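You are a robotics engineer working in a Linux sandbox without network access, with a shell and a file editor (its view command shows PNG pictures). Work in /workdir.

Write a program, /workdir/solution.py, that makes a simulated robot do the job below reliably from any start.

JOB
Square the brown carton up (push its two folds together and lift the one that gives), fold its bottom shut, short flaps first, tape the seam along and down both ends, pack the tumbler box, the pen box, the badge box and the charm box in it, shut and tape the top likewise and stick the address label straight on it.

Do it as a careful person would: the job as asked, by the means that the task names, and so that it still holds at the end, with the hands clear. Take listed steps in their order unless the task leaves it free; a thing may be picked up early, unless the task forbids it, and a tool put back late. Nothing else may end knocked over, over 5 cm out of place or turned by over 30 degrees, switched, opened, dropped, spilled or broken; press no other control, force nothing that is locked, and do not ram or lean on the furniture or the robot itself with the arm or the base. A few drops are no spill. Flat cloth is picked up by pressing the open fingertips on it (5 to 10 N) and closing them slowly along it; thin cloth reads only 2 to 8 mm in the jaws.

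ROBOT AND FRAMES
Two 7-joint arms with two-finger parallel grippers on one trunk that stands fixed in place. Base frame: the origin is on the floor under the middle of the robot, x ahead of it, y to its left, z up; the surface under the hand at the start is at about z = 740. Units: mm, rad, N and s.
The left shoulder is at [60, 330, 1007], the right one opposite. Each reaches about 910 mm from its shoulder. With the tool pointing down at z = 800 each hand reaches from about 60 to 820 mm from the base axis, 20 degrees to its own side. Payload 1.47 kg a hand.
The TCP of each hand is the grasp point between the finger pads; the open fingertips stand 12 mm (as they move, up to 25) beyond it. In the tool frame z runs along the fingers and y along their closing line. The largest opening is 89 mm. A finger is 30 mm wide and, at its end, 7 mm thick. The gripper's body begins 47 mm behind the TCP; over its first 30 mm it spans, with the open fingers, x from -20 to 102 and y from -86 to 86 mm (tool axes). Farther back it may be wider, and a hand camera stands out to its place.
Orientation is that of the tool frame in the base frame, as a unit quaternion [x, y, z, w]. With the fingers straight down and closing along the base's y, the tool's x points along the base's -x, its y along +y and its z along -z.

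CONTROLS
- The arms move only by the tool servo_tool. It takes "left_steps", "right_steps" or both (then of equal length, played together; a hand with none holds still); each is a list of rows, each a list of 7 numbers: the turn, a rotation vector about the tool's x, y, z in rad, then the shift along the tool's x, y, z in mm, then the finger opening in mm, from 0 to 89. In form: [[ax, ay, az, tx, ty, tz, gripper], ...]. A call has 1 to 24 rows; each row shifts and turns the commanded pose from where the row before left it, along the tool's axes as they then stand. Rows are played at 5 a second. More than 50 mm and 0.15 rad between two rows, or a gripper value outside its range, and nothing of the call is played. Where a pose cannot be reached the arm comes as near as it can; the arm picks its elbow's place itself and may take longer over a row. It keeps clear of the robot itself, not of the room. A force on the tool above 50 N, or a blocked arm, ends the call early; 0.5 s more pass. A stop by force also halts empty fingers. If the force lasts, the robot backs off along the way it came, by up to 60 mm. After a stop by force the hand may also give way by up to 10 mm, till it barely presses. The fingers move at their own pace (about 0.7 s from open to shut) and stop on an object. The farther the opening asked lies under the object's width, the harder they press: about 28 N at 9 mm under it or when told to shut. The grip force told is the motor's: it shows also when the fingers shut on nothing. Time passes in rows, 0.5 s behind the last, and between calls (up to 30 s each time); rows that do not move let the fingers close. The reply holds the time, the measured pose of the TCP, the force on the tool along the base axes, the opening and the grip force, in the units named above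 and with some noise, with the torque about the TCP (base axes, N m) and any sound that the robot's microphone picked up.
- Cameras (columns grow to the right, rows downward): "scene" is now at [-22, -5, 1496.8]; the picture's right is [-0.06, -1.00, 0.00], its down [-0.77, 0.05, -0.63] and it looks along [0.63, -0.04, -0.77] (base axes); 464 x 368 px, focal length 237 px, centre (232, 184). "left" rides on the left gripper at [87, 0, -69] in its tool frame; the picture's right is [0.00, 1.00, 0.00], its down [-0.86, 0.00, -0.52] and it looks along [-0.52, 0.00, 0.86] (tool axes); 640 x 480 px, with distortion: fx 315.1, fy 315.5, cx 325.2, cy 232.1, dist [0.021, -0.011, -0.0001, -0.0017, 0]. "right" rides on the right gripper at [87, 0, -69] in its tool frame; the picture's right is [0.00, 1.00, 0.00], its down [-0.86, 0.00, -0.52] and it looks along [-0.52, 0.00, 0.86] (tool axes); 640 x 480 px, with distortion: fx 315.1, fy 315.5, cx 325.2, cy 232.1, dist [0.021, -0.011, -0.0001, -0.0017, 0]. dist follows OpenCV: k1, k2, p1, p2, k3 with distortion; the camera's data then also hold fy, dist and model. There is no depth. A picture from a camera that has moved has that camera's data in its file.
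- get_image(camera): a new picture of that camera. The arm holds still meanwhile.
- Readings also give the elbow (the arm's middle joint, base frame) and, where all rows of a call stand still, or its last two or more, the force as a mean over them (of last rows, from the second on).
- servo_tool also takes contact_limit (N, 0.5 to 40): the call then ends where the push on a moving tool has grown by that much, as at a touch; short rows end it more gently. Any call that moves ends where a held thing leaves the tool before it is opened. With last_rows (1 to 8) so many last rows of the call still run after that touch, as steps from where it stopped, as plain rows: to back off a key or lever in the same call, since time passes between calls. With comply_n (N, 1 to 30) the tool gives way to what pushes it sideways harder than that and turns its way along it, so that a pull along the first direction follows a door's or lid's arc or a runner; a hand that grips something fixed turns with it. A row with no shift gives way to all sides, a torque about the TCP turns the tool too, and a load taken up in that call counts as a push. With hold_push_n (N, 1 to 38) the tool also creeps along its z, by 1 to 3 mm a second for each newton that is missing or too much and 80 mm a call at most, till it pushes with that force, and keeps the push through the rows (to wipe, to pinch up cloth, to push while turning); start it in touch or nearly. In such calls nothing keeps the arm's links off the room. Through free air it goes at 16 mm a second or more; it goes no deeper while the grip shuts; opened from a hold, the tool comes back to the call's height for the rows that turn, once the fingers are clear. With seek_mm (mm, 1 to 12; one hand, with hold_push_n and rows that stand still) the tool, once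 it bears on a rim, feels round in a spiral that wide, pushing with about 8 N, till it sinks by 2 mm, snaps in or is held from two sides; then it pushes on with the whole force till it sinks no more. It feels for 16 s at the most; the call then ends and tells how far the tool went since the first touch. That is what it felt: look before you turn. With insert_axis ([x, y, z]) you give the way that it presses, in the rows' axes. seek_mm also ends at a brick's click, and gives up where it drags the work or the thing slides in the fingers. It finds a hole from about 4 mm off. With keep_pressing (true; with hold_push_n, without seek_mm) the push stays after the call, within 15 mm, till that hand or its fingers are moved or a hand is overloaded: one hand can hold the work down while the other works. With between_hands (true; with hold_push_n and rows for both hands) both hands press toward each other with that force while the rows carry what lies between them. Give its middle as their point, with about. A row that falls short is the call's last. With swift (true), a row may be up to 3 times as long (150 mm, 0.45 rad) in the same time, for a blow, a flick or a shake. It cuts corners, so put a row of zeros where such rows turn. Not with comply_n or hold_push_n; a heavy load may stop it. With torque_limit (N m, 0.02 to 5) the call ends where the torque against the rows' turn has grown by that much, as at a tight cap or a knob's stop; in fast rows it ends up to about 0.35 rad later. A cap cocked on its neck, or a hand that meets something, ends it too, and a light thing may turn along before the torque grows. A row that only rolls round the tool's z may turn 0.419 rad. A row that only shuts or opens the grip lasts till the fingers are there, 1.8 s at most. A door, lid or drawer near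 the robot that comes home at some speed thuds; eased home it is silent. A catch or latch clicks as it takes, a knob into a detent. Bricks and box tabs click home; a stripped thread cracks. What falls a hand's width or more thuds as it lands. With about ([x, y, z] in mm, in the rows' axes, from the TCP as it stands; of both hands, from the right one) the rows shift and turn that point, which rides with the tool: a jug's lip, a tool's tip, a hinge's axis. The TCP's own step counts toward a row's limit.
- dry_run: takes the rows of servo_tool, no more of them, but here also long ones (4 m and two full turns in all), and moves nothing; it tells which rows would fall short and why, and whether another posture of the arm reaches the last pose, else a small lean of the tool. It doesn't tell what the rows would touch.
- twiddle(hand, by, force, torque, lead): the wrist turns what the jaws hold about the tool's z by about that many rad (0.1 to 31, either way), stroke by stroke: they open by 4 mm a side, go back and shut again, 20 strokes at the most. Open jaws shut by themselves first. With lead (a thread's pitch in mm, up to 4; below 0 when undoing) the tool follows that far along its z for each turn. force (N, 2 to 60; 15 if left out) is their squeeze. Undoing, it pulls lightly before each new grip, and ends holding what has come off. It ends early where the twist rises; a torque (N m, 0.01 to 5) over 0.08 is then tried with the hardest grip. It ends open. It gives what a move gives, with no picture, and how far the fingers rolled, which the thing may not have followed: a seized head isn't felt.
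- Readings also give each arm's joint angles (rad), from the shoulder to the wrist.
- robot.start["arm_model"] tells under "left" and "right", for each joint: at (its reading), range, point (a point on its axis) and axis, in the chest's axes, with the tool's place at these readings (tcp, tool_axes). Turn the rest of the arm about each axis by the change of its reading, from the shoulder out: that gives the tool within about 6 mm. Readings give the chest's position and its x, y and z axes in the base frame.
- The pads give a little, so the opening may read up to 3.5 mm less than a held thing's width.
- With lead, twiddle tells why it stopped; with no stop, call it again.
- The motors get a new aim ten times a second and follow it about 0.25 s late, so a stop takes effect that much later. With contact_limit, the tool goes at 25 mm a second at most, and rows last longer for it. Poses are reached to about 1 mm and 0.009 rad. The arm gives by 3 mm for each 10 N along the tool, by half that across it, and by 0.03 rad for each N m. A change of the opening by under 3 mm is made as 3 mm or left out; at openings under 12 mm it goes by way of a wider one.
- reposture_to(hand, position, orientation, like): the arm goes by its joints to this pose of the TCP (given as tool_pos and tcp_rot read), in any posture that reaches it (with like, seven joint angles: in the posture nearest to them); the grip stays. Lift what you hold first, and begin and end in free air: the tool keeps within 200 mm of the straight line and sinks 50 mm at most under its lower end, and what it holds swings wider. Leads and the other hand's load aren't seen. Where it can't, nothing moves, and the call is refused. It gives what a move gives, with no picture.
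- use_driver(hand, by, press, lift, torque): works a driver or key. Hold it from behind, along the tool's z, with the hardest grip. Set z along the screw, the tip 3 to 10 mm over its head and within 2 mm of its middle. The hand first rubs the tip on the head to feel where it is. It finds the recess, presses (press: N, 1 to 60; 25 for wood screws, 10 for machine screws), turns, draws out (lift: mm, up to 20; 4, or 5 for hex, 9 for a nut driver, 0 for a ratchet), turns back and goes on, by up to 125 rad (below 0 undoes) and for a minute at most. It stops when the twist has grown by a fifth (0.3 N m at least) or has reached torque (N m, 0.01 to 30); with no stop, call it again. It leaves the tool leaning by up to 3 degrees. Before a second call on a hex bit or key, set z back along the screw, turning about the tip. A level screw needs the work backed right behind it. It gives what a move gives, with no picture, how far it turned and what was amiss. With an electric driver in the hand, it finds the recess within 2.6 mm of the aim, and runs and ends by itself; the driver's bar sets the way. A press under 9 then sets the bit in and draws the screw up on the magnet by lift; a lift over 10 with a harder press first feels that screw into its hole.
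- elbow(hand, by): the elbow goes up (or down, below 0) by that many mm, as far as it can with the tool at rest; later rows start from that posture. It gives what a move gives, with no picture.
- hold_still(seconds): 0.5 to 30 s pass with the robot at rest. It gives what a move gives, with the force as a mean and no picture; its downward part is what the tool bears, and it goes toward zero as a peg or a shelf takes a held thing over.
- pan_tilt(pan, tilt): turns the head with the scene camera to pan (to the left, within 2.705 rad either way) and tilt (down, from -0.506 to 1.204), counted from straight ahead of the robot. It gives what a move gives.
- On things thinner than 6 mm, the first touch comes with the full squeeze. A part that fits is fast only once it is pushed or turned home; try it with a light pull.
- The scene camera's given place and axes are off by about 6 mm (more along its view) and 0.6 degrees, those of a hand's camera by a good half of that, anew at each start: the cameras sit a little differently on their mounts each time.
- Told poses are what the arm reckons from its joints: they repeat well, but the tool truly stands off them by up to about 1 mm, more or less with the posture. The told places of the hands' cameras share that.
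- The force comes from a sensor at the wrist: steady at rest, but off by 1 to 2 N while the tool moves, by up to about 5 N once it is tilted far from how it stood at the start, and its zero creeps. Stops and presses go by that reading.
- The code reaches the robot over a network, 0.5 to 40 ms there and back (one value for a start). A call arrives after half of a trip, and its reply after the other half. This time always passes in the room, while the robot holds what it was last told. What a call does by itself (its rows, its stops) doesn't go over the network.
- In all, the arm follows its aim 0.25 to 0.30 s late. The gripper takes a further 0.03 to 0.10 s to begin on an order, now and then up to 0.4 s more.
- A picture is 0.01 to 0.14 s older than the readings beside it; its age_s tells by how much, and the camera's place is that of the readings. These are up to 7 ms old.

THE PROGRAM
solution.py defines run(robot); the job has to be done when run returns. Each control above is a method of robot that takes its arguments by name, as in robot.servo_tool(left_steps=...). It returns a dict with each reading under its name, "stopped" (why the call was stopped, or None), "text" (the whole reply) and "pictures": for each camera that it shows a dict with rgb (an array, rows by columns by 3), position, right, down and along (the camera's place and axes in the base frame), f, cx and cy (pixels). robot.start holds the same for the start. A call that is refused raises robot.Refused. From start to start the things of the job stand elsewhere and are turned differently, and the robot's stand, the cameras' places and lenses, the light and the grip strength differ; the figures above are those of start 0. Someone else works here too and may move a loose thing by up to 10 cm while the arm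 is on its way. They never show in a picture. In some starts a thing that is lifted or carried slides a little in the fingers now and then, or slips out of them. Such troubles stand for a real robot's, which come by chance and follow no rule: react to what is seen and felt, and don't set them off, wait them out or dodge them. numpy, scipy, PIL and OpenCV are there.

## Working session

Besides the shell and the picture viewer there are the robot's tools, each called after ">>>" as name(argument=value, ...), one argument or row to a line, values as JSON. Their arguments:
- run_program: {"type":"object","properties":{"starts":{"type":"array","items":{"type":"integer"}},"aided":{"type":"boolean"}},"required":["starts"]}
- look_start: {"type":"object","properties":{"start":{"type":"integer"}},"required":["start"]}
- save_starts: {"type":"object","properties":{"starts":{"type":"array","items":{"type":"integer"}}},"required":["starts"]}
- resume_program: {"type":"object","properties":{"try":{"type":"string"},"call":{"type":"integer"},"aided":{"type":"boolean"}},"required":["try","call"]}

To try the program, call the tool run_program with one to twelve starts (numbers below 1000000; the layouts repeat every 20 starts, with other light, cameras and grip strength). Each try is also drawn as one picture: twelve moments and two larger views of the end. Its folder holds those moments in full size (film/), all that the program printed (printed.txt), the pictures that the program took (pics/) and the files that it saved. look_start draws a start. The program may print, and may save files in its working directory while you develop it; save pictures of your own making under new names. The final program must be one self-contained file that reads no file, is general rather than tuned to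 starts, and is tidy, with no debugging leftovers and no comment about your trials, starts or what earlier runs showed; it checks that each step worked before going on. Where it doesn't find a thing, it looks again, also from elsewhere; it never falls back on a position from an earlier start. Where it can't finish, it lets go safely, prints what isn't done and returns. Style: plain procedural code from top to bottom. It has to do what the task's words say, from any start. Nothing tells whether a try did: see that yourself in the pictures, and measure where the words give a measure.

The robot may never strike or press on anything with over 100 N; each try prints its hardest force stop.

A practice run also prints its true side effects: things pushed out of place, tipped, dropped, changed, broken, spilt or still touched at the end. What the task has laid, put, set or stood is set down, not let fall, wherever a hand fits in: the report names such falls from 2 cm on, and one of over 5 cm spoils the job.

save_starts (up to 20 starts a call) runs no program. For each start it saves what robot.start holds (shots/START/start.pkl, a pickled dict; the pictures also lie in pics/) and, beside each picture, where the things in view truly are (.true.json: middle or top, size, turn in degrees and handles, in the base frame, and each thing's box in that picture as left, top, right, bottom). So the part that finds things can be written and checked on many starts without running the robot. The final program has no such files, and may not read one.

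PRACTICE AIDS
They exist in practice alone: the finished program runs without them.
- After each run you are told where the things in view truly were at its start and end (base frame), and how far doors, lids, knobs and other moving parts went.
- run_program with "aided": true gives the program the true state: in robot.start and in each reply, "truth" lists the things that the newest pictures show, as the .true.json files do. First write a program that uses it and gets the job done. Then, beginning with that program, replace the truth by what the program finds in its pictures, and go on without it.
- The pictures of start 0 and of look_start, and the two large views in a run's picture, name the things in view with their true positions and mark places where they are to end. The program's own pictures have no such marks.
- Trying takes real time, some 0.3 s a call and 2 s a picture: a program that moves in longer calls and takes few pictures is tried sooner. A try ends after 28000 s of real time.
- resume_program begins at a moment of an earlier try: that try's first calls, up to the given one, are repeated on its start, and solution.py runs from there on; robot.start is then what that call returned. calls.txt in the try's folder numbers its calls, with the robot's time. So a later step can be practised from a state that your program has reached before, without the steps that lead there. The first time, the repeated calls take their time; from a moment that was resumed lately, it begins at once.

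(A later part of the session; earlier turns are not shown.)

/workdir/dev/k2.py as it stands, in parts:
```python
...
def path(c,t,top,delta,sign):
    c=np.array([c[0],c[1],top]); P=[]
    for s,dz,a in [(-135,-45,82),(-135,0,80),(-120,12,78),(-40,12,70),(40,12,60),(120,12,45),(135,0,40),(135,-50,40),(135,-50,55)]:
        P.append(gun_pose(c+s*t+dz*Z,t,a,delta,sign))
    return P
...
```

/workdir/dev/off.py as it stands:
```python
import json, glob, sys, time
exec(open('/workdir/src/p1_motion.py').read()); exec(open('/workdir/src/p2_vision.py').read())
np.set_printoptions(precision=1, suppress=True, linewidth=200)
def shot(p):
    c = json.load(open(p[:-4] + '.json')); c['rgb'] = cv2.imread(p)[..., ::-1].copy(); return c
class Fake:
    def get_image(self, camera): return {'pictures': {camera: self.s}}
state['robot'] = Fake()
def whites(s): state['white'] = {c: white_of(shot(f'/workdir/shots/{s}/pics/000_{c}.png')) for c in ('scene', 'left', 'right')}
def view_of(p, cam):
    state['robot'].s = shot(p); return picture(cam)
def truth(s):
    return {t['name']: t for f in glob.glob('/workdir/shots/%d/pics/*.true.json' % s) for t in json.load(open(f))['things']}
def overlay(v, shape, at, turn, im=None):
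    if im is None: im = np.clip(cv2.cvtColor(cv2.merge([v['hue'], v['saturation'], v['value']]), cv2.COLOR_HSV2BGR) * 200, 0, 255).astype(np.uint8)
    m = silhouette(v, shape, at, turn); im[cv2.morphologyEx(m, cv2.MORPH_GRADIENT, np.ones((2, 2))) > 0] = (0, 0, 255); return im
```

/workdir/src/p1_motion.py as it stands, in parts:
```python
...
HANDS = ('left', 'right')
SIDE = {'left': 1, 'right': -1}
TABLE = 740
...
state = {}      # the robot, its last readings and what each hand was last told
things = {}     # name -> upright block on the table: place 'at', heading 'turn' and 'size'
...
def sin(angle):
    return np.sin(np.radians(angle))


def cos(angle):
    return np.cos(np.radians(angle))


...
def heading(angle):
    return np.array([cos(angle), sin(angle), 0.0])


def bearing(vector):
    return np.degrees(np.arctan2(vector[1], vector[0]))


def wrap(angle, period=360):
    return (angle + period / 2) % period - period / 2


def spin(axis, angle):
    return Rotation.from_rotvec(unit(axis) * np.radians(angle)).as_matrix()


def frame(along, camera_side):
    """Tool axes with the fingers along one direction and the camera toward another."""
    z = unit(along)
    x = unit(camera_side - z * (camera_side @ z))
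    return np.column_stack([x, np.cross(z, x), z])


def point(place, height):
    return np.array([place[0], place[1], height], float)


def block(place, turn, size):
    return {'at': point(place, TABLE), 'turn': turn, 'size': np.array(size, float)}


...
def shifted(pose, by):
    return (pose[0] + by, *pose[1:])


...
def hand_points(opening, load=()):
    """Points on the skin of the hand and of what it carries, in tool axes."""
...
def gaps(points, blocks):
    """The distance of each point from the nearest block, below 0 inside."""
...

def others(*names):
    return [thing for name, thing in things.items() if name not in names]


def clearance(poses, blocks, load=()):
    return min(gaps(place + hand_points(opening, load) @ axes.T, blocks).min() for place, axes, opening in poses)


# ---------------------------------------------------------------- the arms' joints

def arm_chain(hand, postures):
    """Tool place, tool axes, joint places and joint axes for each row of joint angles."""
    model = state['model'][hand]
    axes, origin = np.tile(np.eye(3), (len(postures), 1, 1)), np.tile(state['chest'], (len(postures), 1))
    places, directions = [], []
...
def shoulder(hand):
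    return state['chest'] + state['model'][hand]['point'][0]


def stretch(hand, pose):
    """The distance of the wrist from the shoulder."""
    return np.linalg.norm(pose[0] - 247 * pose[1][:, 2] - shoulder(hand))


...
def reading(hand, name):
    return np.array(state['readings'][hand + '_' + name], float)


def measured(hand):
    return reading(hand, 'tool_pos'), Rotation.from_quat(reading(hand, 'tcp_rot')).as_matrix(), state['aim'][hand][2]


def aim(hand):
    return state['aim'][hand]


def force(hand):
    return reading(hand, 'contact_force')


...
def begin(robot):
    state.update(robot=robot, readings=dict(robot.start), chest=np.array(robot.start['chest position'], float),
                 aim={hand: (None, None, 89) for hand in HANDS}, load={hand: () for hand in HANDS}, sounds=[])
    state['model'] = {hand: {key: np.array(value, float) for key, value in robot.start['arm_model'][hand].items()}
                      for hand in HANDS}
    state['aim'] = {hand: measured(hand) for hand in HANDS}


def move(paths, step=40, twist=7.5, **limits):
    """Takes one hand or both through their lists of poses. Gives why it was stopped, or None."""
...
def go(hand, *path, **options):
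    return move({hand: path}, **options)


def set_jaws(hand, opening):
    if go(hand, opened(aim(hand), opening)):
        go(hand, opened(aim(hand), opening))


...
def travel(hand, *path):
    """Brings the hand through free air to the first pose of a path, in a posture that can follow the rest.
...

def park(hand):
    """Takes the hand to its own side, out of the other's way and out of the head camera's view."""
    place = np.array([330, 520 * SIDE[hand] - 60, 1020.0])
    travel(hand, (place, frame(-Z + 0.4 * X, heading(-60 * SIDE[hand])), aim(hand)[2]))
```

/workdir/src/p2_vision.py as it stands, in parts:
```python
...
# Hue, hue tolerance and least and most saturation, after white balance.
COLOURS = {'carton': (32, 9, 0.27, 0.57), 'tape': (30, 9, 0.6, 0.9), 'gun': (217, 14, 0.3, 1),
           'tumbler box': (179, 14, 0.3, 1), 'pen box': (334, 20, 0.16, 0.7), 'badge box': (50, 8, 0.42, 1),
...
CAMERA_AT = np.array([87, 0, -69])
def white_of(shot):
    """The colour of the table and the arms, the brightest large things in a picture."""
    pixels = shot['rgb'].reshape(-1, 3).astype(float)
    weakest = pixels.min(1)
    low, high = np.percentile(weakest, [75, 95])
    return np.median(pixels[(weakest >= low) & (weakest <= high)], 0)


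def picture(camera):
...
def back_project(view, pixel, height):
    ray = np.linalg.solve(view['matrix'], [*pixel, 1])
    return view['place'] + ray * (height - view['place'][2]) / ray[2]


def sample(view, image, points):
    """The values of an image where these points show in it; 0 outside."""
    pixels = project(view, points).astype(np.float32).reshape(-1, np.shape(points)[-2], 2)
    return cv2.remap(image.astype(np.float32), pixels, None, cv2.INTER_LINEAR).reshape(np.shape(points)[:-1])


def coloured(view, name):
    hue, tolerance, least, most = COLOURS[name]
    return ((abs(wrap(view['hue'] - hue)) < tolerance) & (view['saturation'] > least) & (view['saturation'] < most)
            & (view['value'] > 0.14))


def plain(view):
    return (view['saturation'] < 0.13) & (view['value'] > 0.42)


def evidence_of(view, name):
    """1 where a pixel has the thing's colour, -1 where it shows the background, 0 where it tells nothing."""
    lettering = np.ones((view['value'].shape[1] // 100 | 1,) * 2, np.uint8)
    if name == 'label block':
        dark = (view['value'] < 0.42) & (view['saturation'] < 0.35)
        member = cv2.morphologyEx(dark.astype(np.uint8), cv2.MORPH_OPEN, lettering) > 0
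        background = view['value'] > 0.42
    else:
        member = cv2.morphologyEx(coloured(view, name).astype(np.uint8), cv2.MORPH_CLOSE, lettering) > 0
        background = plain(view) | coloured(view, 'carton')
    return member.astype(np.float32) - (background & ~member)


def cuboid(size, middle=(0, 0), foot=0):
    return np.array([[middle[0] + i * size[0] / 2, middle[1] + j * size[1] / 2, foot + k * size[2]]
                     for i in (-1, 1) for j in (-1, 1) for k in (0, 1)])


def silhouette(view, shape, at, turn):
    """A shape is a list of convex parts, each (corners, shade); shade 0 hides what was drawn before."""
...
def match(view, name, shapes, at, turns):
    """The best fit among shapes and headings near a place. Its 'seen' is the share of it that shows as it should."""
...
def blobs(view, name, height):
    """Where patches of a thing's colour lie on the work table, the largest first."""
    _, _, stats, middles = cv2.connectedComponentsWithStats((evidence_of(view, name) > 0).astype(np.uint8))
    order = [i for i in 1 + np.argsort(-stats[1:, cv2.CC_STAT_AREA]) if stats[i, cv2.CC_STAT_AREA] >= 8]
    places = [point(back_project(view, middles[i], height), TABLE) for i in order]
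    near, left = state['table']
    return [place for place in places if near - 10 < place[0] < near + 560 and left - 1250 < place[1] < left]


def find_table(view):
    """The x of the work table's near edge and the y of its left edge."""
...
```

```bash
cd /workdir/runs; for r in $(grep -l "yA0" */solution.py | cut -d/ -f1 | tail -1) 014_start0 016_start0; do echo "## $r"; cut -c1-170 $r/printed.txt | head -48; done; cd ../dev; python3 -c "
exec(open('off.py').read()); T=truth(0); print(T['address label'], T['label block'], T['brown carton inside'])"
```

```text
## 011_start0
[begin] t=31.8 l [440.8 -30.2 767.1] F[ 0.   1.9 -0.2] w0 | r [ 439.5 -458.7  766.5] F[ 0.  -3.2  0.1] w0 
[(7, 13)] t=34.5 l [442.6 -31.  766.9] F[-2.9 21.1  7.4] w0 | r [ 440.1 -456.6  782.8] F[ -0.2 -19.2   1.5] w0 
   T  [442.0, -155.0, 742.0] -90.0 0  kw=172.6 fbf=0 ftf=0 lbf=0 ltf=0 lw=7.4 rbf=-0 rtf=-0 rw=7.4
[(20, 5)] t=36.1 l [442.  -38.7 766.4] F[-0.7 10.7  2.6] w0 | r [ 440.7 -459.7  819.3] F[-0.2 -9.6  0.7] w0 
   T  [441.0, -164.0, 747.0] -90.0 2  kw=165.5 fbf=0 ftf=0 lbf=0 ltf=0 lw=14.5 rbf=-0 rtf=-0 rw=14.5
[(60, 4)] t=38.7 l [ 441.  -102.4  765.7] F[ 0.2  4.  -1.7] w0 | r [ 440.6 -451.8  912.3] F[-0.2 -4.2  3.7] w0 
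   T  [441.0, -241.0, 745.0] -90.0 1  kbf=0 ktf=0 kw=118.2 ftf=0.3 lbf=0 ltf=0 lw=61.9 rbf=-0 rtf=-0 rw=61.8
[(90, 3)] t=40.9 l [ 439.9 -183.   764.5] F[-0.3  1.  -1.4] w0 | r [ 440.3 -446.6  934.3] F[-0.3 -1.5  2.8] w0 
   T  [440.0, -328.0, 742.0] -90.0 0  kbf=0 ktf=0 kw=88.5 ftf=0.3 lbf=0 ltf=0 lw=91.5 rbf=-0 rtf=-0 rw=91.5
[down] t=41.7 l [ 439.9 -183.1  764.9] F[-0.1  0.  -0.6] w0 | r [ 440.3 -446.6  934.3] F[-2.7 -1.4  7.7] w0 
   T  [440.0, -328.0, 742.0] -90.0 0  kbf=0 ktf=0 kw=88.5 ftf=0.3 lbf=0 ltf=0 lw=91.5 rbf=-0 rtf=-0 rw=91.5
[left away] t=43.8 l [440.3  16.5 964.7] F[-0.4 -0.2  0. ] w0 | r [ 440.4 -446.4  934.2] F[-2.1 -1.3  7.6] w0 
   T  [440.0, -328.0, 742.0] -90.0 0  kbf=0 ktf=0 kw=88.4 fbf=0.1 ftf=0.3 lw=91.6 rbf=-0 rtf=-0 rw=91.6
[(110, 1, 3)] t=45.6 l [440.5  16.8 964.8] F[-0.2 -0.4 -0.1] w0 | r [ 440.3 -389.   923.3] F[-2.1  0.8  6.5] w0 
   T  [440.0, -328.0, 742.0] -90.0 0  kbf=0 ktf=0 kw=68.5 fbf=0.1 ftf=0.3 ltf=0 lw=111.5 rbf=-0 rtf=-0 rw=111.5
[(130, 0, 3)] t=47.4 l [440.6  16.7 964.8] F[-0.3 -0.1 -0.2] w0 | r [ 440.4 -339.5  891.9] F[0.5 0.6 2.6] w0 
   T  [440.0, -332.0, 742.0] -90.0 0  kbf=0 ktf=0 kw=47.9 fbf=0.1 ftf=0.3 ltf=0 lw=132.1 rbf=-0 rtf=-0 rw=132.1
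[(150, 0, 2)] t=48.9 l [440.8  16.9 964.8] F[ 0.3 -0.3 -0.3] w0 | r [ 445.6 -318.8  886.2] F[-2.   0.   4.2] w0 stopped in row 5 (right hand): the force on the tool passe
   T  [446.0, -317.0, 742.0] -90.0 0  kbf=0 ktf=0 kw=45 fbf=0.1 ftf=0.3 ltf=0 lw=135 rbf=-0 rtf=-0 rw=135
[(140, 0, 0)] t=50.2 l [440.8  17.  964.8] F[-0.1 -0.5 -0.2] w0 | r [ 446.4 -318.2  886.2] F[-1.2  0.   2.9] w0 stopped in row 4 (right hand): the force on the tool passe
   T  [447.0, -317.0, 742.0] -90.0 0  kbf=0 ktf=0 kw=45 fbf=0.1 ftf=0.3 ltf=0 lw=135 rbf=-0 rtf=-0 rw=135
[(130, 0, 0)] t=51.5 l [440.7  16.9 964.8] F[-0.1 -0.5 -0.1] w0 | r [ 439.3 -341.2  894.4] F[-0.2 -0.4  0.9] w0 
   T  [440.0, -330.0, 742.0] -90.0 0  kbf=0 ktf=0 kw=49.2 fbf=0.1 ftf=0.3 ltf=0 lw=130.8 rbf=-0 rtf=-0 rw=130.8
[(120, 0, 0)] t=52.9 l [440.8  16.9 964.8] F[ 0.  -0.4 -0.1] w0 | r [ 439.6 -365.6  911. ] F[-0.4  0.   1.4] w0 
   T  [440.0, -331.0, 742.0] -90.0 0  kbf=0 ktf=0 kw=59 fbf=0.1 ftf=0.3 ltf=0 lw=121 rbf=-0 rtf=-0 rw=121
[(110, 0, 0)] t=54.2 l [440.7  16.9 964.8] F[ 0.  -0.4  0. ] w0 | r [ 439.7 -392.5  923.7] F[-1.2  0.1  2. ] w0 
   T  [440.0, -331.0, 742.0] -90.0 0  kbf=0 ktf=0 kw=68.8 fbf=0.1 ftf=0.3 ltf=0 lw=111.2 rbf=-0 rtf=-0 rw=111.2
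[(100, 0, 0)] t=55.6 l [440.7  16.9 964.8] F[-0.2 -0.4 -0.1] w0 | r [ 439.4 -420.8  931.4] F[-0.8  0.1  3.1] w0 
   T  [440.0, -331.0, 742.0] -90.0 0  kbf=0 ktf=0 kw=78.8 fbf=0.1 ftf=0.3 lw=101.2 rbf=-0 rtf=-0 rw=101.2
[(90, 0, 0)] t=56.9 l [440.7  16.9 964.8] F[-0.1 -0.5  0. ] w0 | r [ 439.5 -451.   934.5] F[-0.4 -0.2  3.6] w0 
   T  [440.0, -331.0, 742.0] -90.0 0  kbf=0 ktf=0 kw=88.8 fbf=0.1 ftf=0.3 lw=91.2 rbf=-0 rtf=-0 rw=91.2
   T  [440.0, -331.0, 742.0] -90.0 0  kbf=0 ktf=0 kw=88.8 fbf=0.1 ftf=0.3 lbf=0 lw=91.2 rbf=-0 rtf=-0 rw=91.2
## 014_start0
[begin] t=77.0 l [440.7  16.7 964.9] F[-0.1 -0.2  0. ] w0 | r [ 439.5 -341.6  893.2] F[-0.7 -0.4  1.3] w0 
   T 115 F=[-0.2 -0.5  0.3] [440.0, -334.0, 742.0] -90.0 0  kbf=0 ktf=0 kw=64.5 fbf=0 ftf=0.3 lbf=-0 ltf=-0 lw=115.5 rbf=0 rtf=-0 rw=115.5
   T 100 F=[-0.1 -0.3  0.4] [440.0, -334.0, 742.0] -90.0 0  kbf=0 ktf=0 kw=79.5 fbf=0 ftf=0.3 lbf=-0 lw=100.5 rbf=0 rtf=-0 rw=100.5
   T 90 F=[-0.3 -0.2  0.6] [440.0, -334.0, 742.0] -90.0 0  kbf=0 ktf=0 kw=89.4 fbf=0 ftf=0.3 ltf=-0 lw=90.6 rbf=0 rtf=-0 rw=90.6
   T 80 F=[-0.3 -0.2  0.4] [440.0, -334.0, 742.0] -90.0 0  kbf=0 ktf=0 kw=94.1 fbf=0 ftf=0.3 lw=85.9 rbf=0 rtf=-0 rw=85.9
   T rest [440.0, -334.0, 742.0] -90.0 0  kbf=0 ktf=0 kw=94.5 lbf=-0 ltf=-0 lw=85.5 rbf=0 rtf=-0 rw=85.5
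[ 440. -334.  742.]
   reach left score 0.11 [0.41, 0.66, 0.11, 2.21, -0.94, -0.97, -0.37] [0.396, 0.661, 0.138, 2.21, -0.935, -0.958, -0.387] t 96.7
   reach right score 0.25 [1.18, -1.4, -1.76, 1.82, -0.23, 1.44, -2.32] [1.182, -1.421, -1.744, 1.813, -0.253, 1.445, -2.304] t 100.5
[near] t=101.5 l [ 440.3 -173.8  848.8] F[ 0.3 -0.7 -0.3] w45 | r [ 441.1 -494.4  849.1] F[-0.3 -0.2  0.1] w45 
   J [0.478, 0.805, 0.18, 2.063, -0.824, -0.909, -0.445] [1.138, -1.45, -1.784, 2.012, -0.305, 1.276, -2.295]
[half 124] t=102.7 l [ 440.5 -183.   848.2] F[-0.5  2.   0.5] w45 | r [ 441.2 -485.2  849.4] F[-0.2 -3.2 -0.3] w45 
   T  [440.0, -333.0, 742.0] -90.0 0  kbf=0 ktf=0 kw=90.8 lbf=-0 ltf=-0 lw=89.2 rbf=0 rtf=-0 rw=89.2
[half 121] t=103.5 l [ 441.2 -183.5  848. ] F[-0.9  6.6  1.5] w45 | r [ 441.7 -485.4  849.4] F[-0.1 -7.4 -0.5] w46 
   T  [441.0, -333.0, 742.0] -90.0 0  kbf=0 ktf=0 kw=90.8 lbf=-0 ltf=-0 lw=89.2 rbf=0 rtf=-0 rw=89.2
[half 118] t=104.2 l [ 442.  -184.7  847.9] F[-1.6 11.   2.4] w46 | r [ 441.4 -485.7  849.3] F[  0.1 -11.4  -0.8] w46 
   T  [441.0, -334.0, 742.0] -90.0 0  kbf=0 ktf=0 kw=90.8 lbf=-0 ltf=-0 lw=89.2 rbf=0 rtf=-0 rw=89.2
[half 115] t=105.0 l [ 444.  -185.1  847.8] F[-1.1 15.4  2.1] w46 | r [ 441.7 -485.9  849.4] F[  0.2 -15.2  -0.1] w46 
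   T  [443.0, -335.0, 742.0] -91.0 0  kbf=0 ktf=0 kw=90.5 lbf=-0 ltf=-0 lw=89.5 rbf=0 rtf=-0 rw=89.5
[lifted] t=106.6 l [ 444.9 -184.3  904.5] F[ 0.2 14.8 -1. ] w46 | r [ 441.4 -484.9  909.7] F[ -0.6 -15.5  -0.4] w46 
   T  [443.0, -336.0, 800.0] -91.0 1  kbf=0 ktf=0 kw=90.2 lbf=-0 ltf=-0 lw=89.8 rbf=0 rtf=-0 rw=89.8
[turned] t=110.7 l [ 443.8 -184.7  906.1] F[ 0.7 18.5 -0.9] w47 | r [ 439.7 -484.8  908.7] F[ -0.4 -18.8  -0.6] w47 
   J [0.428, 1.23, 0.195, 0.976, -1.841, -1.243, 2.08] [1.731, -1.159, -2.08, 1.442, 0.068, 1.965, -1.042]
   T  [336.0, -336.0, 907.0] -92.0 90  kbf=0 ktf=0 kw=87.7 lbf=-0 ltf=-0 lw=92.3 rbf=0 rtf=-0 rw=92.3
{'brown carton': [336.0, -336.0, 907.0], 'tumbler box': [538.0, 242.0, 768.0], 'pen box': [388.0, 87.0, 752.0], 'badge box': [618.0, -77.0, 755.0], 'charm box': [511.0, 8
[down 6] t=112.1 l [ 443.4 -185.1  878.5] F[ 0.3 17.7 -1.3] w47 | r [ 439.9 -485.2  881. ] F[ -0.4 -18.5  -0.1] w47 
   T  [336.0, -337.0, 879.0] -91.0 90  kbf=0 ktf=0 kw=87.7 ftf=1.3 lbf=-0 ltf=-0 lw=92.4 rbf=0 rtf=-0 rw=92.3
[down 2] t=112.9 l [ 444.5 -185.3  876.8] F[ 0.8 18.3  0.3] w47 | r [ 439.2 -485.5  876.9] F[ -0.7 -19.4   0. ] w47 
   T  [337.0, -335.0, 877.0] -92.0 90  kbf=0 ktf=0 kw=88.2 lbf=-0 ltf=-0 lw=91.8 rbf=0 rtf=-0 rw=91.8
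[down 0] t=113.6 l [ 444.6 -185.3  876.8] F[ 0.6 18.7 -0.1] w47 | r [ 439.7 -485.5  876.5] F[  0.1 -20.2   2.5] w47 
   T  [337.0, -335.0, 876.0] -92.0 90  kbf=0 ktf=0 kw=88.4 lbf=-0 ltf=-0 lw=91.7 rbf=0 rtf=-0 rw=91.6
[down -2] t=114.4 l [ 444.8 -185.4  876.5] F[ 0.1 18.4 -0.6] w47 | r [ 440.  -485.4  875.8] F[  0.8 -20.5   5.1] w47 
   T  [337.0, -335.0, 876.0] -92.0 90  kbf=0 ktf=0 kw=88.4 lbf=-0 ltf=-0 lw=91.6 rbf=0 rtf=-0 rw=91.6
   short left [1.8 1.1 4. ] 0.4 [0.428, 1.293, 0.194, 0.96, -1.829, -1.244, 2.021] 83]
stopped in row 3 (right hand): the held thing left the tool; the commanded pose is now the measured one
[let go] t=116.3 l [ 440.6 -183.4  877.3] F[ 0.   0.8 -0.6] w45 | r [ 439.6 -485.6  874.6] F[ 0.4 -1.6  0.6] w45 stopped in row 3 (right hand): the held thing left the to
[away] t=117.5 l [ 439.6 -138.9  884.2] F[ 0.  -1.  -0.2] w45 | r [ 439.3 -529.4  884.4] F[-0.2  0.  -0.3] w45 
   T  [334.0, -333.0, 876.0] -91.0 90  kbf=0 ktf=0.1 kw=90.1 fbf=0 lbf=-0 ltf=-0 lw=89.9 rbf=0 rtf=-0 rw=89.9
{'brown carton': [334.0, -333.0, 876.0], 'tumbler box': [538.0, 242.0, 768.0], 'pen box': [388.0, 87.0, 752.0], 'badge box': [618.0, -77.0, 755.0], 'charm box': [511.0, 8
## 016_start0
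[begin] t=110.7 l [ 443.9 -184.7  906.3] F[ 0.7 18.5 -0.9] w47 | r [ 439.6 -484.7  908.6] F[ -0.4 -18.8  -0.6] w47 
[carried] t=112.5 l [507.7 -91.4 907.9] F[ 0.2 16.7 -1.1] w46 | r [ 505.7 -391.8  908.8] F[ -0.4 -17.4  -0.6] w47 
   T  [401.0, -242.0, 908.0] -91.0 90  kbf=0 ktf=0 kw=88.9 ftf=1.3 lbf=-0 ltf=-0 lw=91.1 rbf=0 rtf=-0 rw=91.1
[down] t=114.0 l [504.3 -90.  875.7] F[ 0.7 10.7  1.3] w46 | r [ 505.9 -390.8  876.1] F[  0.2 -11.8   0.1] w46 
   T  [399.0, -241.0, 877.0] -90.0 90  kbf=0 ktf=0 kw=89.5 ftf=1.9 lbf=-0 ltf=-0 lw=90.6 rbf=0 rtf=-0 rw=90.5
[let go] t=115.1 l [504.2 -88.5 875.7] F[-0.1 -0.3  0.2] w45 | r [ 504.5 -391.   875.6] F[-0.1 -0.6  0.2] w42 stopped in row 3 (right hand): the held thing left the tool;
[away] t=116.3 l [504.  -44.4 885.7] F[ 0.  -0.7 -0.2] w45 | r [ 503.2 -435.4  885.1] F[ 0.  -0.1 -0.2] w44 
   T  [398.0, -240.0, 876.0] -90.0 90  kbf=0 kw=89.6 lbf=-0 ltf=-0 lw=90.4 rbf=0 rtf=-0 rw=90.4
[ 485.  -239.5  876. ] [0. 1. 0.]
   J [0.3, 0.531, -0.037, 1.719, -1.836, -1.068, 1.031] [1.388, -1.075, -1.614, 1.848, -0.044, 1.454, -1.693]
[fold 10] t=120.3 l [ 485.7 -100.   989.3] F[-0.2  2.4 -0.7] w50 | r [ 485.5 -379.5  990.4] F[-0.5 -2.8 -0.8] w50 
   T  [398.0, -240.0, 877.0] -90.0 90  kbf=0 ktf=0.1 kw=89.7 fbf=0 lbf=9.5 ltf=-0 lw=90.3 rbf=9.5 rtf=-0 rw=90.3
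[fold 30] t=121.3 l [ 486.5 -122.5  985.7] F[-0.3  3.9  0.3] w50 | r [ 485.5 -357.3  985.7] F[-0.1 -4.3 -0.2] w50 
   T  [398.0, -241.0, 876.0] -90.0 90  kbf=0 kw=89.3 fbf=0 ftf=1.4 lbf=28.2 ltf=-0 lw=90.7 rbf=29.7 rtf=-0 rw=90.7
[fold 50] t=122.2 l [ 486.5 -137.3  978.4] F[-0.3  6.1  3.2] w50 | r [ 486.3 -342.5  978.5] F[-0.2 -6.1  3. ] w50 
   T  [399.0, -241.0, 876.0] -90.0 90  kbf=0 ktf=0.6 kw=89.8 fbf=0 lbf=43.8 ltf=-0 lw=90.2 rbf=45.6 rtf=-0 rw=90.2
[fold 70] t=123.2 l [ 486.1 -149.4  968.4] F[0.  5.1 4.2] w50 | r [ 486.3 -331.   967.4] F[-0.5 -4.6  4.2] w50 
   T  [399.0, -241.0, 876.0] -90.0 90  kbf=0 ktf=0.7 kw=89.7 fbf=0 lbf=65.1 ltf=-0 lw=90.3 rbf=66.9 rtf=-0 rw=90.3
[fold 90] t=124.2 l [ 485.5 -157.2  955.1] F[0.  2.1 4.1] w50 | r [ 486.  -321.6  954. ] F[ 0.5 -1.9  3.5] w50 
   T  [399.0, -241.0, 876.0] -90.0 90  kbf=0 ktf=0.4 kw=89.7 fbf=0 lbf=85.9 ltf=-0 lw=90.3 rbf=87.3 rtf=-0 rw=90.3
[fold 110] t=125.2 l [ 484.4 -162.2  939.2] F[ 0.4 -1.2  3.4] w50 | r [ 485.6 -318.   938.4] F[-0.2 -1.4  4.5] w50 
   T  [399.0, -241.0, 876.0] -90.0 90  kbf=0 ktf=0.4 kw=89.7 fbf=0 lbf=106.8 ltf=-0 lw=90.3 rbf=106.7 rtf=-0 rw=90.3
   J [0.777, 0.984, -0.353, 0.75, -2.283, -1.166, 1.948] [1.395, -0.764, -1.463, 2.238, -0.173, 1.028, -1.499]
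[held] t=137.8 l [ 484.5 -162.1  938.9] F[-0.3 -0.4  3.6] w50 | r [ 485.6 -317.9  938.1] F[ 0.1 -1.4  3.6] w50 
   T  [399.0, -241.0, 876.0] -90.0 90  kbf=0 ktf=0.4 kw=89.7 fbf=0 lbf=107.2 ltf=-0 lw=90.3 rbf=107.1 rtf=-0 rw=90.3
[back] t=139.5 l [ 484.7 -138.6  978.7] F[ 0.  -0.3 -0.1] w50 | r [ 484.8 -340.7  978.1] F[-0.3 -0.4 -0.2] w50 
   T  [399.0, -241.0, 876.0] -90.0 90  kbf=0 kw=89.8 fbf=0 ftf=1.3 lbf=64 ltf=-0 lw=90.2 rbf=64 rtf=-0 rw=90.2
   T  [399.0, -241.0, 876.0] -90.0 90  kbf=0 kw=89.8 fbf=0 lbf=64 ltf=-0 lw=90.2 rbf=64 rtf=-0 rw=90.2
[ 485.5 -241.   876. ] [0. 1. 0.]
   reach left score 0.35 [1.01, 0.19, 0.11, 1.67, -0.15, 0.83, 1.25] [0.967, 0.187, 0.164, 1.677, -0.159, 0.829, 1.255] t 143.8
   reach right score 0.29 [0.04, 0.65, -0.14, 0.84, 0.46, 1.94, -0.03] [0.049, 0.653, -0.159, 0.838, 0.468, 1.948, -0.035] t 146.3
[long] t=147.8 l [ 351.  -232.4 1004.3] F[-0.1 -0.6  0. ] w0 | r [ 619.6 -249.3 1004.9] F[-0.1  0.  -0.1] w0 
   J [0.965, 0.232, 0.159, 1.813, -0.19, 0.656, 1.29] [0.091, 0.574, -0.171, 1.161, 0.443, 1.717, -0.122]
[long 0] t=149.0 l [ 375.8 -232.1 1004.3] F[-0.5 -0.7 -0.4] w0 | r [ 594.7 -250.3 1004.7] F[ 0.  -0.1  0.1] w0 
   T  [399.0, -241.0, 876.0] -90.0 90  kbf=0 ktf=0.4 kw=89.9 fbf=0.1 ftf=1.3 lbf=64 lw=90.1 rbf=63.9 rw=90.1
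[long 5] t=149.7 l [ 378.8 -232.6 1004.5] F[-2.7 -0.3  0. ] w0 | r [ 590.1 -249.8 1005.5] F[2.2 0.  0. ] w0 
   T  [398.0, -241.0, 877.0] -90.0 90  kbf=3.7 ktf=0.4 kw=89.9 fbf=3.7 ftf=1.3 lbf=64 lw=90.1 rbf=63.9 rw=90.1
[long 10] t=150.5 l [ 380.3 -233.9 1004.7] F[-8.4 -0.1  0. ] w0 | r [ 587.7 -250.3 1007.6] F[ 7.8 -0.1 -0.7] w0 
   T  [399.0, -243.0, 877.0] -89.0 89  kbf=5.3 ktf=0.4 kw=90.1 fbf=5.3 ftf=1.3 lbf=64 lw=89.9 rbf=63.9 rw=89.9
[long 15] t=151.2 l [ 378.5 -236.7 1004.4] F[-16.1   0.    0. ] w0 | r [ 584.7 -251.3 1009.3] F[15.7 -0.1 -0.3] w0 
   T  [398.0, -246.0, 876.0] -89.0 88  kbf=5.3 ktf=0.4 kw=90.1 fbf=5.3 ftf=1 lbf=64 lw=89.9 rbf=64 rw=89.9
[long 20] t=152.0 l [ 376.6 -238.9 1004.7] F[-24.2   0.4  -0.1] w0 | r [ 582.1 -251.8 1010.7] F[24.   0.   0.4] w0 
   T  [397.0, -248.0, 876.0] -88.0 88  kbf=5.4 ktf=0.4 kw=90.1 fbf=5.4 ftf=1 lbf=64 lw=89.9 rbf=64 rw=89.9
{'name': 'address label', 'centre': [650.0, 75.0, 830.0], 'size': [76.0, 114.0, 0.0], 'yaw': -90.0, 'tilt': 0, 'foot_top_z': [829.0, 831.0], 'box': [281, 301, 337, 357]} {'name': 'label block', 'centre': [650.0, 75.0, 785.0], 'size': [120.0, 80.0, 90.0], 'yaw': -90.0, 'tilt': 0, 'foot_top_z': [740.0, 830.0], 'box': [274, 271, 349, 345]} {'name': 'brown carton inside', 'top': [395.0, -160.0, 828.0], 'size': [228.0, 158.0], 'yaw': -90.0}
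```

```bash
cd /workdir/src; python3 - <<'E'
s=open('p1_motion.py').read()
s=s.replace('''def others(*names):
    return [thing for name, thing in things.items() if name not in names]
''','''def others(*names):
    return state['fixtures'] + [thing for name, thing in things.items() if name not in names]


def swept(poses, load=()):
    return np.vstack([place + hand_points(opening, load) @ axes.T for place, axes, opening in poses])


def points_of(thing):
    """Points all through a block."""
    ticks = [np.linspace(-side / 2, side / 2, int(side / 25) + 2) for side in thing['size']]
    local = np.stack(np.meshgrid(*ticks), -1).reshape(-1, 3) + thing['size'][2] / 2 * Z
    return thing['at'] + local @ spin(Z, thing['turn']).T
''')
s=s.replace('''    return min(gaps(place + hand_points(opening, load) @ axes.T, blocks).min() for place, axes, opening in poses)
''','''    return gaps(swept(poses, load), blocks).min()
''')
s=s.replace('''load={hand: () for hand in HANDS}, sounds=[])
''','''load={hand: () for hand in HANDS}, sounds=[], fixtures=[],
                 white={camera: white_of(shot) for camera, shot in robot.start['pictures'].items()})
    things.clear()
''')
s=s.replace('''def set_jaws(hand, opening):''','''def insist(stopped):
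    if stopped:
        raise RuntimeError('a move was stopped: ' + stopped)


def both(pose_of, *stages, **options):
    """Moves both hands through the same stages; pose_of(hand, *stage) is a hand's pose at a stage."""
    return move({hand: [pose_of(hand, *stage) for stage in stages] for hand in HANDS}, **options)


def bear_down(hand, pose, newtons):
    """Presses down at a pose with that force; gives how far above the pose the hand stays."""
    depth = 0
    for _ in range(7):
        go(hand, shifted(pose, -depth * Z), step=8)
        missing = newtons - force(hand)[2]
        if abs(missing) < 2:
            break
        depth += np.clip(0.6 * missing, -7, 7)
    return measured(hand)[0][2] - pose[0][2]


def back_off(hand, *path):
    """A move away from a touch; the first call may end where the touch ends."""
    if go(hand, path[0], step=15):
        go(hand, path[0], step=15)
    return go(hand, *path)


def set_jaws(hand, opening):''')
s=s.replace('''def park(hand):''','''def bring_both(pose_of, *stages):
    for hand in HANDS:
        insist(travel(hand, *[pose_of(hand, *stage) for stage in stages]))


def park(hand):''')
open('p1_motion.py','w').write(s)

s=open('p2_vision.py').read()
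s=s.replace('''        background = view['value'] > 0.42
    else:''','''        for hand in HANDS:
            skin = swept([measured(hand)])
            skin = skin[(skin - view['place']) @ view['matrix'][2] > 40]
            member &= silhouette(view, [(skin, 1)], 0, 0) == 0 if len(skin) else True
        background = view['value'] > 0.42
    elif name == 'label':
        member, background = plain(view), coloured(view, 'carton') | coloured(view, 'tape')
    else:''')
s=s.replace('''    places = [point(back_project(view, middles[i], height), TABLE) for i in order]
    near, left = state['table']
    return [place for place in places if near - 10 < place[0] < near + 560 and left - 1250 < place[1] < left]
''','''    places = [point(back_project(view, middles[i], TABLE + height), TABLE) for i in order]
    near, left = state['table']
    return [place for place in places if near - 10 < place[0] < near + 680 and left - 1250 < place[1] < left]
''')
s=s.replace("COLOURS = {","COLOURS = {",1)
open('p2_vision.py','w').write(s)
E
cat > p3_find.py <<'E'


# ---------------------------------------------------------------- finding things

BOXES = {'tumbler box': (160, 56, 56), 'pen box': (155, 32, 24), 'badge box': (56, 56, 30), 'charm box': (70, 48, 24)}
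FLAT = (410, 272, 13)
LENGTH, WIDTH = 247, 177
LABEL = (114, 76)


def solid(size):
    return size, [(cuboid(size), 1)]


def forms_of(name):
    """The ways in which a thing can show, each a size and a shape."""
    if name == 'carton':
        return state['carton forms']
    if name == 'gun':
        hub = np.array([np.array([33.5, 12, 57]) + 36 * heading(angle) for angle in range(0, 360, 15)])
        return [((310, 126, 60), [(cuboid((123, 19, 31), (-87, -13), 16), 1), (hub, 1)])]
    if name == 'label block':
        return [((117, 104, 92), [(cuboid((58, 96, 89)), 1), (cuboid((76, 116, 12)), 1), (cuboid((117, 78, 0), foot=90), 0)])]
    a, b, c = BOXES[name]
    return [solid(size) for size in dict.fromkeys([(a, b, c), (a, c, b), (b, c, a)])]


def spot(view, name):
    """The best match of a thing in a picture as a block, or None."""
    sizes, shapes = zip(*forms_of(name))
    turns = range(0, 360 if name == 'gun' else 180, 45)
    places = blobs(view, name, sizes[0][2] / 2)[:3 if name in ('gun', 'label block') else 1]
    matches = [match(view, name, shapes, place, turns) for place in places]
    best = max(matches, key=lambda found: found['sum'] * max(0, found['seen']), default=None)
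    if best is None or best['seen'] < 0.15:
        return None
    return dict(block(best['at'], best['turn'], sizes[best['shape']]), form=best['shape'],
                clear=best['whole'] and best['seen'] > 0.75)


def viewpoint(target, distance, side, tilt):
    """The pose from which the hand's camera sees a target, a little above its picture's middle."""
    axes = frame(heading(side) * sin(tilt + 24) - Z * cos(tilt + 24), heading(side))
    return target - distance * (heading(side) * sin(tilt) - Z * cos(tilt)) - axes @ CAMERA_AT, axes, 89


def look(hand, target, distance, tilt=0, aside=0):
    """A picture from as straight above as the arm and the things around allow."""
    side = bearing(target - shoulder(hand)) + aside
    poses = [viewpoint(target, distance + more, side, steeper) for more in (0, 80) for steeper in range(tilt, 60, 5)]
    for pose in poses:
        if 300 < stretch(hand, pose) < 680 and clearance([pose], others()) > 30:
            make_way(hand, pose)
            travel(hand, pose)
            break
    return picture(hand)


def make_way(hand, *poses):
    """Parks the other hand if it is near these poses and not at work."""
    other = HANDS[hand == 'left']
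    forearm = np.linspace(aim(other)[0], reading(other, 'elbow'), 6)
    near = min(np.linalg.norm(forearm - pose[0], axis=1).min() for pose in poses) < 400
    if near and np.linalg.norm(force(other)) < 5:
        park(other)


def nearer_hand(place):
    return 'left' if place[1] > -60 else 'right'


def search_places():
    near, left = state['table']
    return [np.array([near + x, left - y, TABLE]) for y in (230, 600, 970) for x in (400, 150)]


def find(name):
    """Looks where a thing was last, then where the head camera shows it, then all over the table."""
    height = forms_of(name)[0][0][2]
    distance, tilt = {'carton': (400 if height < 50 else 310, 0), 'label block': (280, 25)}.get(name, (330, 0))
    for target in [things[name]['at']] * (name in things) + [None] + search_places():
        if target is None:
            found = spot(picture('scene'), name)
            if not found:
                continue
            target = found['at']
        for aside in (0, 0, 50, -50):
            view = look(nearer_hand(target), point(target, TABLE + height), distance, tilt, aside)
            found = spot(view, name)
            if not found:
                break
            things[name] = found
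            if found['clear'] and np.linalg.norm(found['at'] - target) < 60:
                return view
            target = found['at']
    raise RuntimeError('the %s was not found' % name)


def find_flat_carton():
    """Its heading points to the fold that lies 170 mm from the slot in the upper layer."""
    state['carton forms'] = [solid(FLAT)]
    view = find('carton')
    carton = things['carton']
    along, across = heading(carton['turn']), heading(carton['turn'] + 90)
    lines = np.array([[carton['at'] + 12 * Z + a * along + b * across for b in np.r_[-128:-58:4, 58:128:4]]
                      for a in np.r_[-47:-22, 23:48]])
    light = sample(view, view['value'], lines).mean(1).reshape(2, -1)
    darkness = 1 - light.min(1) / np.median(light, axis=1)
    carton['turn'] = 90 + wrap(carton['turn'] + 180 * (darkness[0] > darkness[1]) - 90)


def survey():
    """Finds the table and all that stands on it."""
    for hand in HANDS:
        park(hand)
    view = picture('scene')
    near, left = state['table'] = find_table(view)
    state['fixtures'] = [block((near + 660 + step / 2, left - 605), 0, (400 - step, 470, 45 + 1.4 * step))
                         for step in range(0, 170, 32)]       # the poster that leans at the back
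    state['carton forms'] = [solid(FLAT)]
    for name in ('carton', 'gun', 'label block', *BOXES):
        found = spot(view, name)
        if found:
            things[name] = found
    find('gun')
    find_flat_carton()
    find('label block')
    view = look('left', np.array([near + 290, left - 280, TABLE]), 430)
    for name in BOXES:
        found = spot(view, name)
        if found and found['clear']:
            things[name] = found
        else:
            find(name)
E
cd ../dev; cat > off.py <<'E'
import json, glob, sys, time, pickle, os
for f in sorted(glob.glob('/workdir/src/p[1-8]_*.py')): exec(open(f).read())
np.set_printoptions(precision=1, suppress=True, linewidth=200)
def shot(p):
    c = json.load(open(p[:-4] + '.json')); c['rgb'] = cv2.imread(p)[..., ::-1].copy(); return c
class Fake:
    def get_image(self, camera): return {'pictures': {camera: self.s}}
def load(s):
    r = Fake(); r.start = pickle.load(open(f'/workdir/shots/{s % 20}/start.pkl', 'rb')); begin(r)
    v = view_of(f'/workdir/shots/{s % 20}/pics/000_scene.png', 'scene'); state['table'] = find_table(v); state['carton forms'] = [solid(FLAT)]; return v
def view_of(p, cam):
    state['robot'].s = shot(p); return picture(cam)
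def hand_from_camera(p, hand):
    c = shot(p); C = np.column_stack([[0, 1, 0], [-0.8554, 0, -0.518], [-0.518, 0, 0.8554]])
    R = np.column_stack([c['right'], c['down'], c['along']]) @ C.T
    state['readings'][hand + '_tool_pos'] = c['position'] - R @ CAMERA_AT; state['readings'][hand + '_tcp_rot'] = Rotation.from_matrix(R).as_quat()
    state['readings'][HANDS[hand == 'left'] + '_tool_pos'] = [330, -520 * SIDE[hand] - 60, 1020]
def truth(s):
    return {t['name']: t for f in glob.glob('/workdir/shots/%d/pics/*.true.json' % s) for t in json.load(open(f))['things']}
def overlay(v, shape, at, turn, im=None):
    if im is None: im = np.clip(cv2.cvtColor(cv2.merge([v['hue'], v['saturation'], v['value']]), cv2.COLOR_HSV2BGR) * 200, 0, 255).astype(np.uint8)
    m = silhouette(v, shape, at, turn); im[cv2.morphologyEx(m, cv2.MORPH_GRADIENT, np.ones((2, 2))) > 0] = (0, 0, 255); return im
E
cat > v2.py <<'E'
exec(open('off.py').read())
GUNS = {0: (474, -591, 10), 2: (536, -523, -5), 6: (605, -498, -12), 12: (568, -650, 3), 18: (675, -512, 31)}
def err(s, name, f):
    T = truth(s)
    if name == 'gun': t = GUNS.get(s)
    elif name == 'carton': c = T['brown carton']; t = (*(np.array(c['centre'][:2]) + 85 * heading(c['yaw'])[:2]), c['yaw'])
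    elif name == 'label block': c = T['address label']; t = (*c['centre'][:2], c['yaw'] + 90)
    else: c = T[name]; t = (*c['centre'][:2], c['yaw'])
    if not f: return name[:3] + ' None'
    if t is None: return name[:3] + ' %s %.0f' % (f['at'][:2], f['turn'])
    return '%s%d%s(%.0f,%.0f,%.1f)' % (name[:3], f['form'], '' if f['clear'] else '?', f['at'][0] - t[0], f['at'][1] - t[1], wrap(f['turn'] - t[2], 90 if name[0] == 'b' else 180))
for s in (0, 2, 3, 6, 12, 18):
    load(s); t0 = time.time()
    for pic, cam, names in (('s0', 'scene', ('carton', 'gun', 'label block', *BOXES)), ('gun', 'right', ['gun']), ('flat', 'right', ['carton']), ('label', 'left', ['label block']), ('boxes', 'left', BOXES)):
        p = f'../runs/031_start{s}/{pic}.png'; v = view_of(p, cam)
        if cam != 'scene': hand_from_camera(p, cam)
        else:
            for h in HANDS: state['readings'][h + '_tool_pos'] = [330, 520 * SIDE[h] - 60, 1020]
        print(s if cam == 'scene' else '', pic, *[err(s, n, spot(v, n)) for n in names], end='\n ' if cam == 'scene' else ';')
        if pic == 'flat':
            def find(name): things[name] = spot(v, name); return v
            find_flat_carton(); print(' turn %.0f' % things['carton']['turn'], end='')
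    print(' %.0fs' % (time.time() - t0))
E
python3 v2.py
```

```text
0 s0 car0(0,8,-0.1) gun0(-8,14,1.6) lab0?(-5,2,-0.5) tum0?(-2,-0,-0.2) pen1(-3,1,0.4) bad0?(-6,4,5.0) cha0?(-2,3,-0.9)
  gun gun0(-0,-1,0.5); flat car0(-4,-3,0.2); turn 90 label lab0(4,0,0.2); boxes tum0(1,-3,0.5) pen0(4,-0,0.5) bad0(1,4,-0.0) cha0(1,1,1.8); 6s
2 s0 car0(6,9,0.4) gun0?(4,21,2.5) lab0(-488,107,-45.8) tum0(-5,11,3.9) pen None bad0(-0,8,-4.9) cha1?(-10,13,-4.5)
  gun gun0(2,-6,0.2); flat car0(1,-2,0.4); turn 100 label lab0(0,5,-0.2); boxes tum0(7,3,-0.5) pen0?(6,2,-1.0) bad0(3,4,-0.6) cha0(4,1,-0.5); 6s
3 s0 car0(11,0,-0.7) gun [ 682.9 -649.3] -5 lab0?(11,3,1.9) tum0(15,3,0.3) pen0(11,1,0.3) bad1(1,0,-0.4) cha0?(10,0,-0.8)
  gun gun [ 677.6 -653.2] -4; flat car0(-3,-3,0.6); turn 172 label lab0(6,0,-0.7); boxes tum0(6,-4,-0.2) pen0(5,-2,0.1) bad0(7,-3,-0.3) cha0(3,-3,-0.4); 6s
6 s0 car0(4,-2,0.1) gun0?(-4,2,0.9) lab0?(1,-2,4.3) tum0?(10,-4,3.3) pen0(1,-2,0.4) bad0?(5,-1,-5.1) cha0?(-2,0,-23.7)
  gun gun0(1,-2,0.2); flat car0(-2,-1,0.0); turn 79 label lab0(-3,0,-0.3); boxes tum0(-5,-2,-0.5) pen0(-3,1,-0.2) bad0(-2,0,-0.0) cha0(-5,2,0.3); 6s
12 s0 car0(16,6,0.9) gun0?(20,5,1.6) lab0?(14,13,3.5) tum0?(12,13,2.5) pen0(12,7,-0.2) bad0?(13,11,-11.2) cha0?(22,7,2.0)
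  gun gun0(2,0,0.8); flat car0(-3,2,-0.5); turn 83 label lab0(6,-1,-0.2); boxes tum0(5,-2,-0.2) pen0(5,-3,0.3) bad0(5,-2,0.3) cha0(5,-0,-0.0); 6s
18 s0 car0(11,8,0.8) gun0?(7,7,0.9) lab0?(19,12,7.3) tum0(7,17,1.6) pen0(11,14,1.9) bad0?(18,21,2.0) cha0?(11,15,1.9)
  gun gun0(2,-5,0.8); flat car0(-0,-6,0.0); turn 112 label lab0?(-2,3,0.6); boxes tum0(2,5,0.3) pen0(1,4,0.8) bad0(2,5,-0.9) cha0(1,5,0.1); 6s
```

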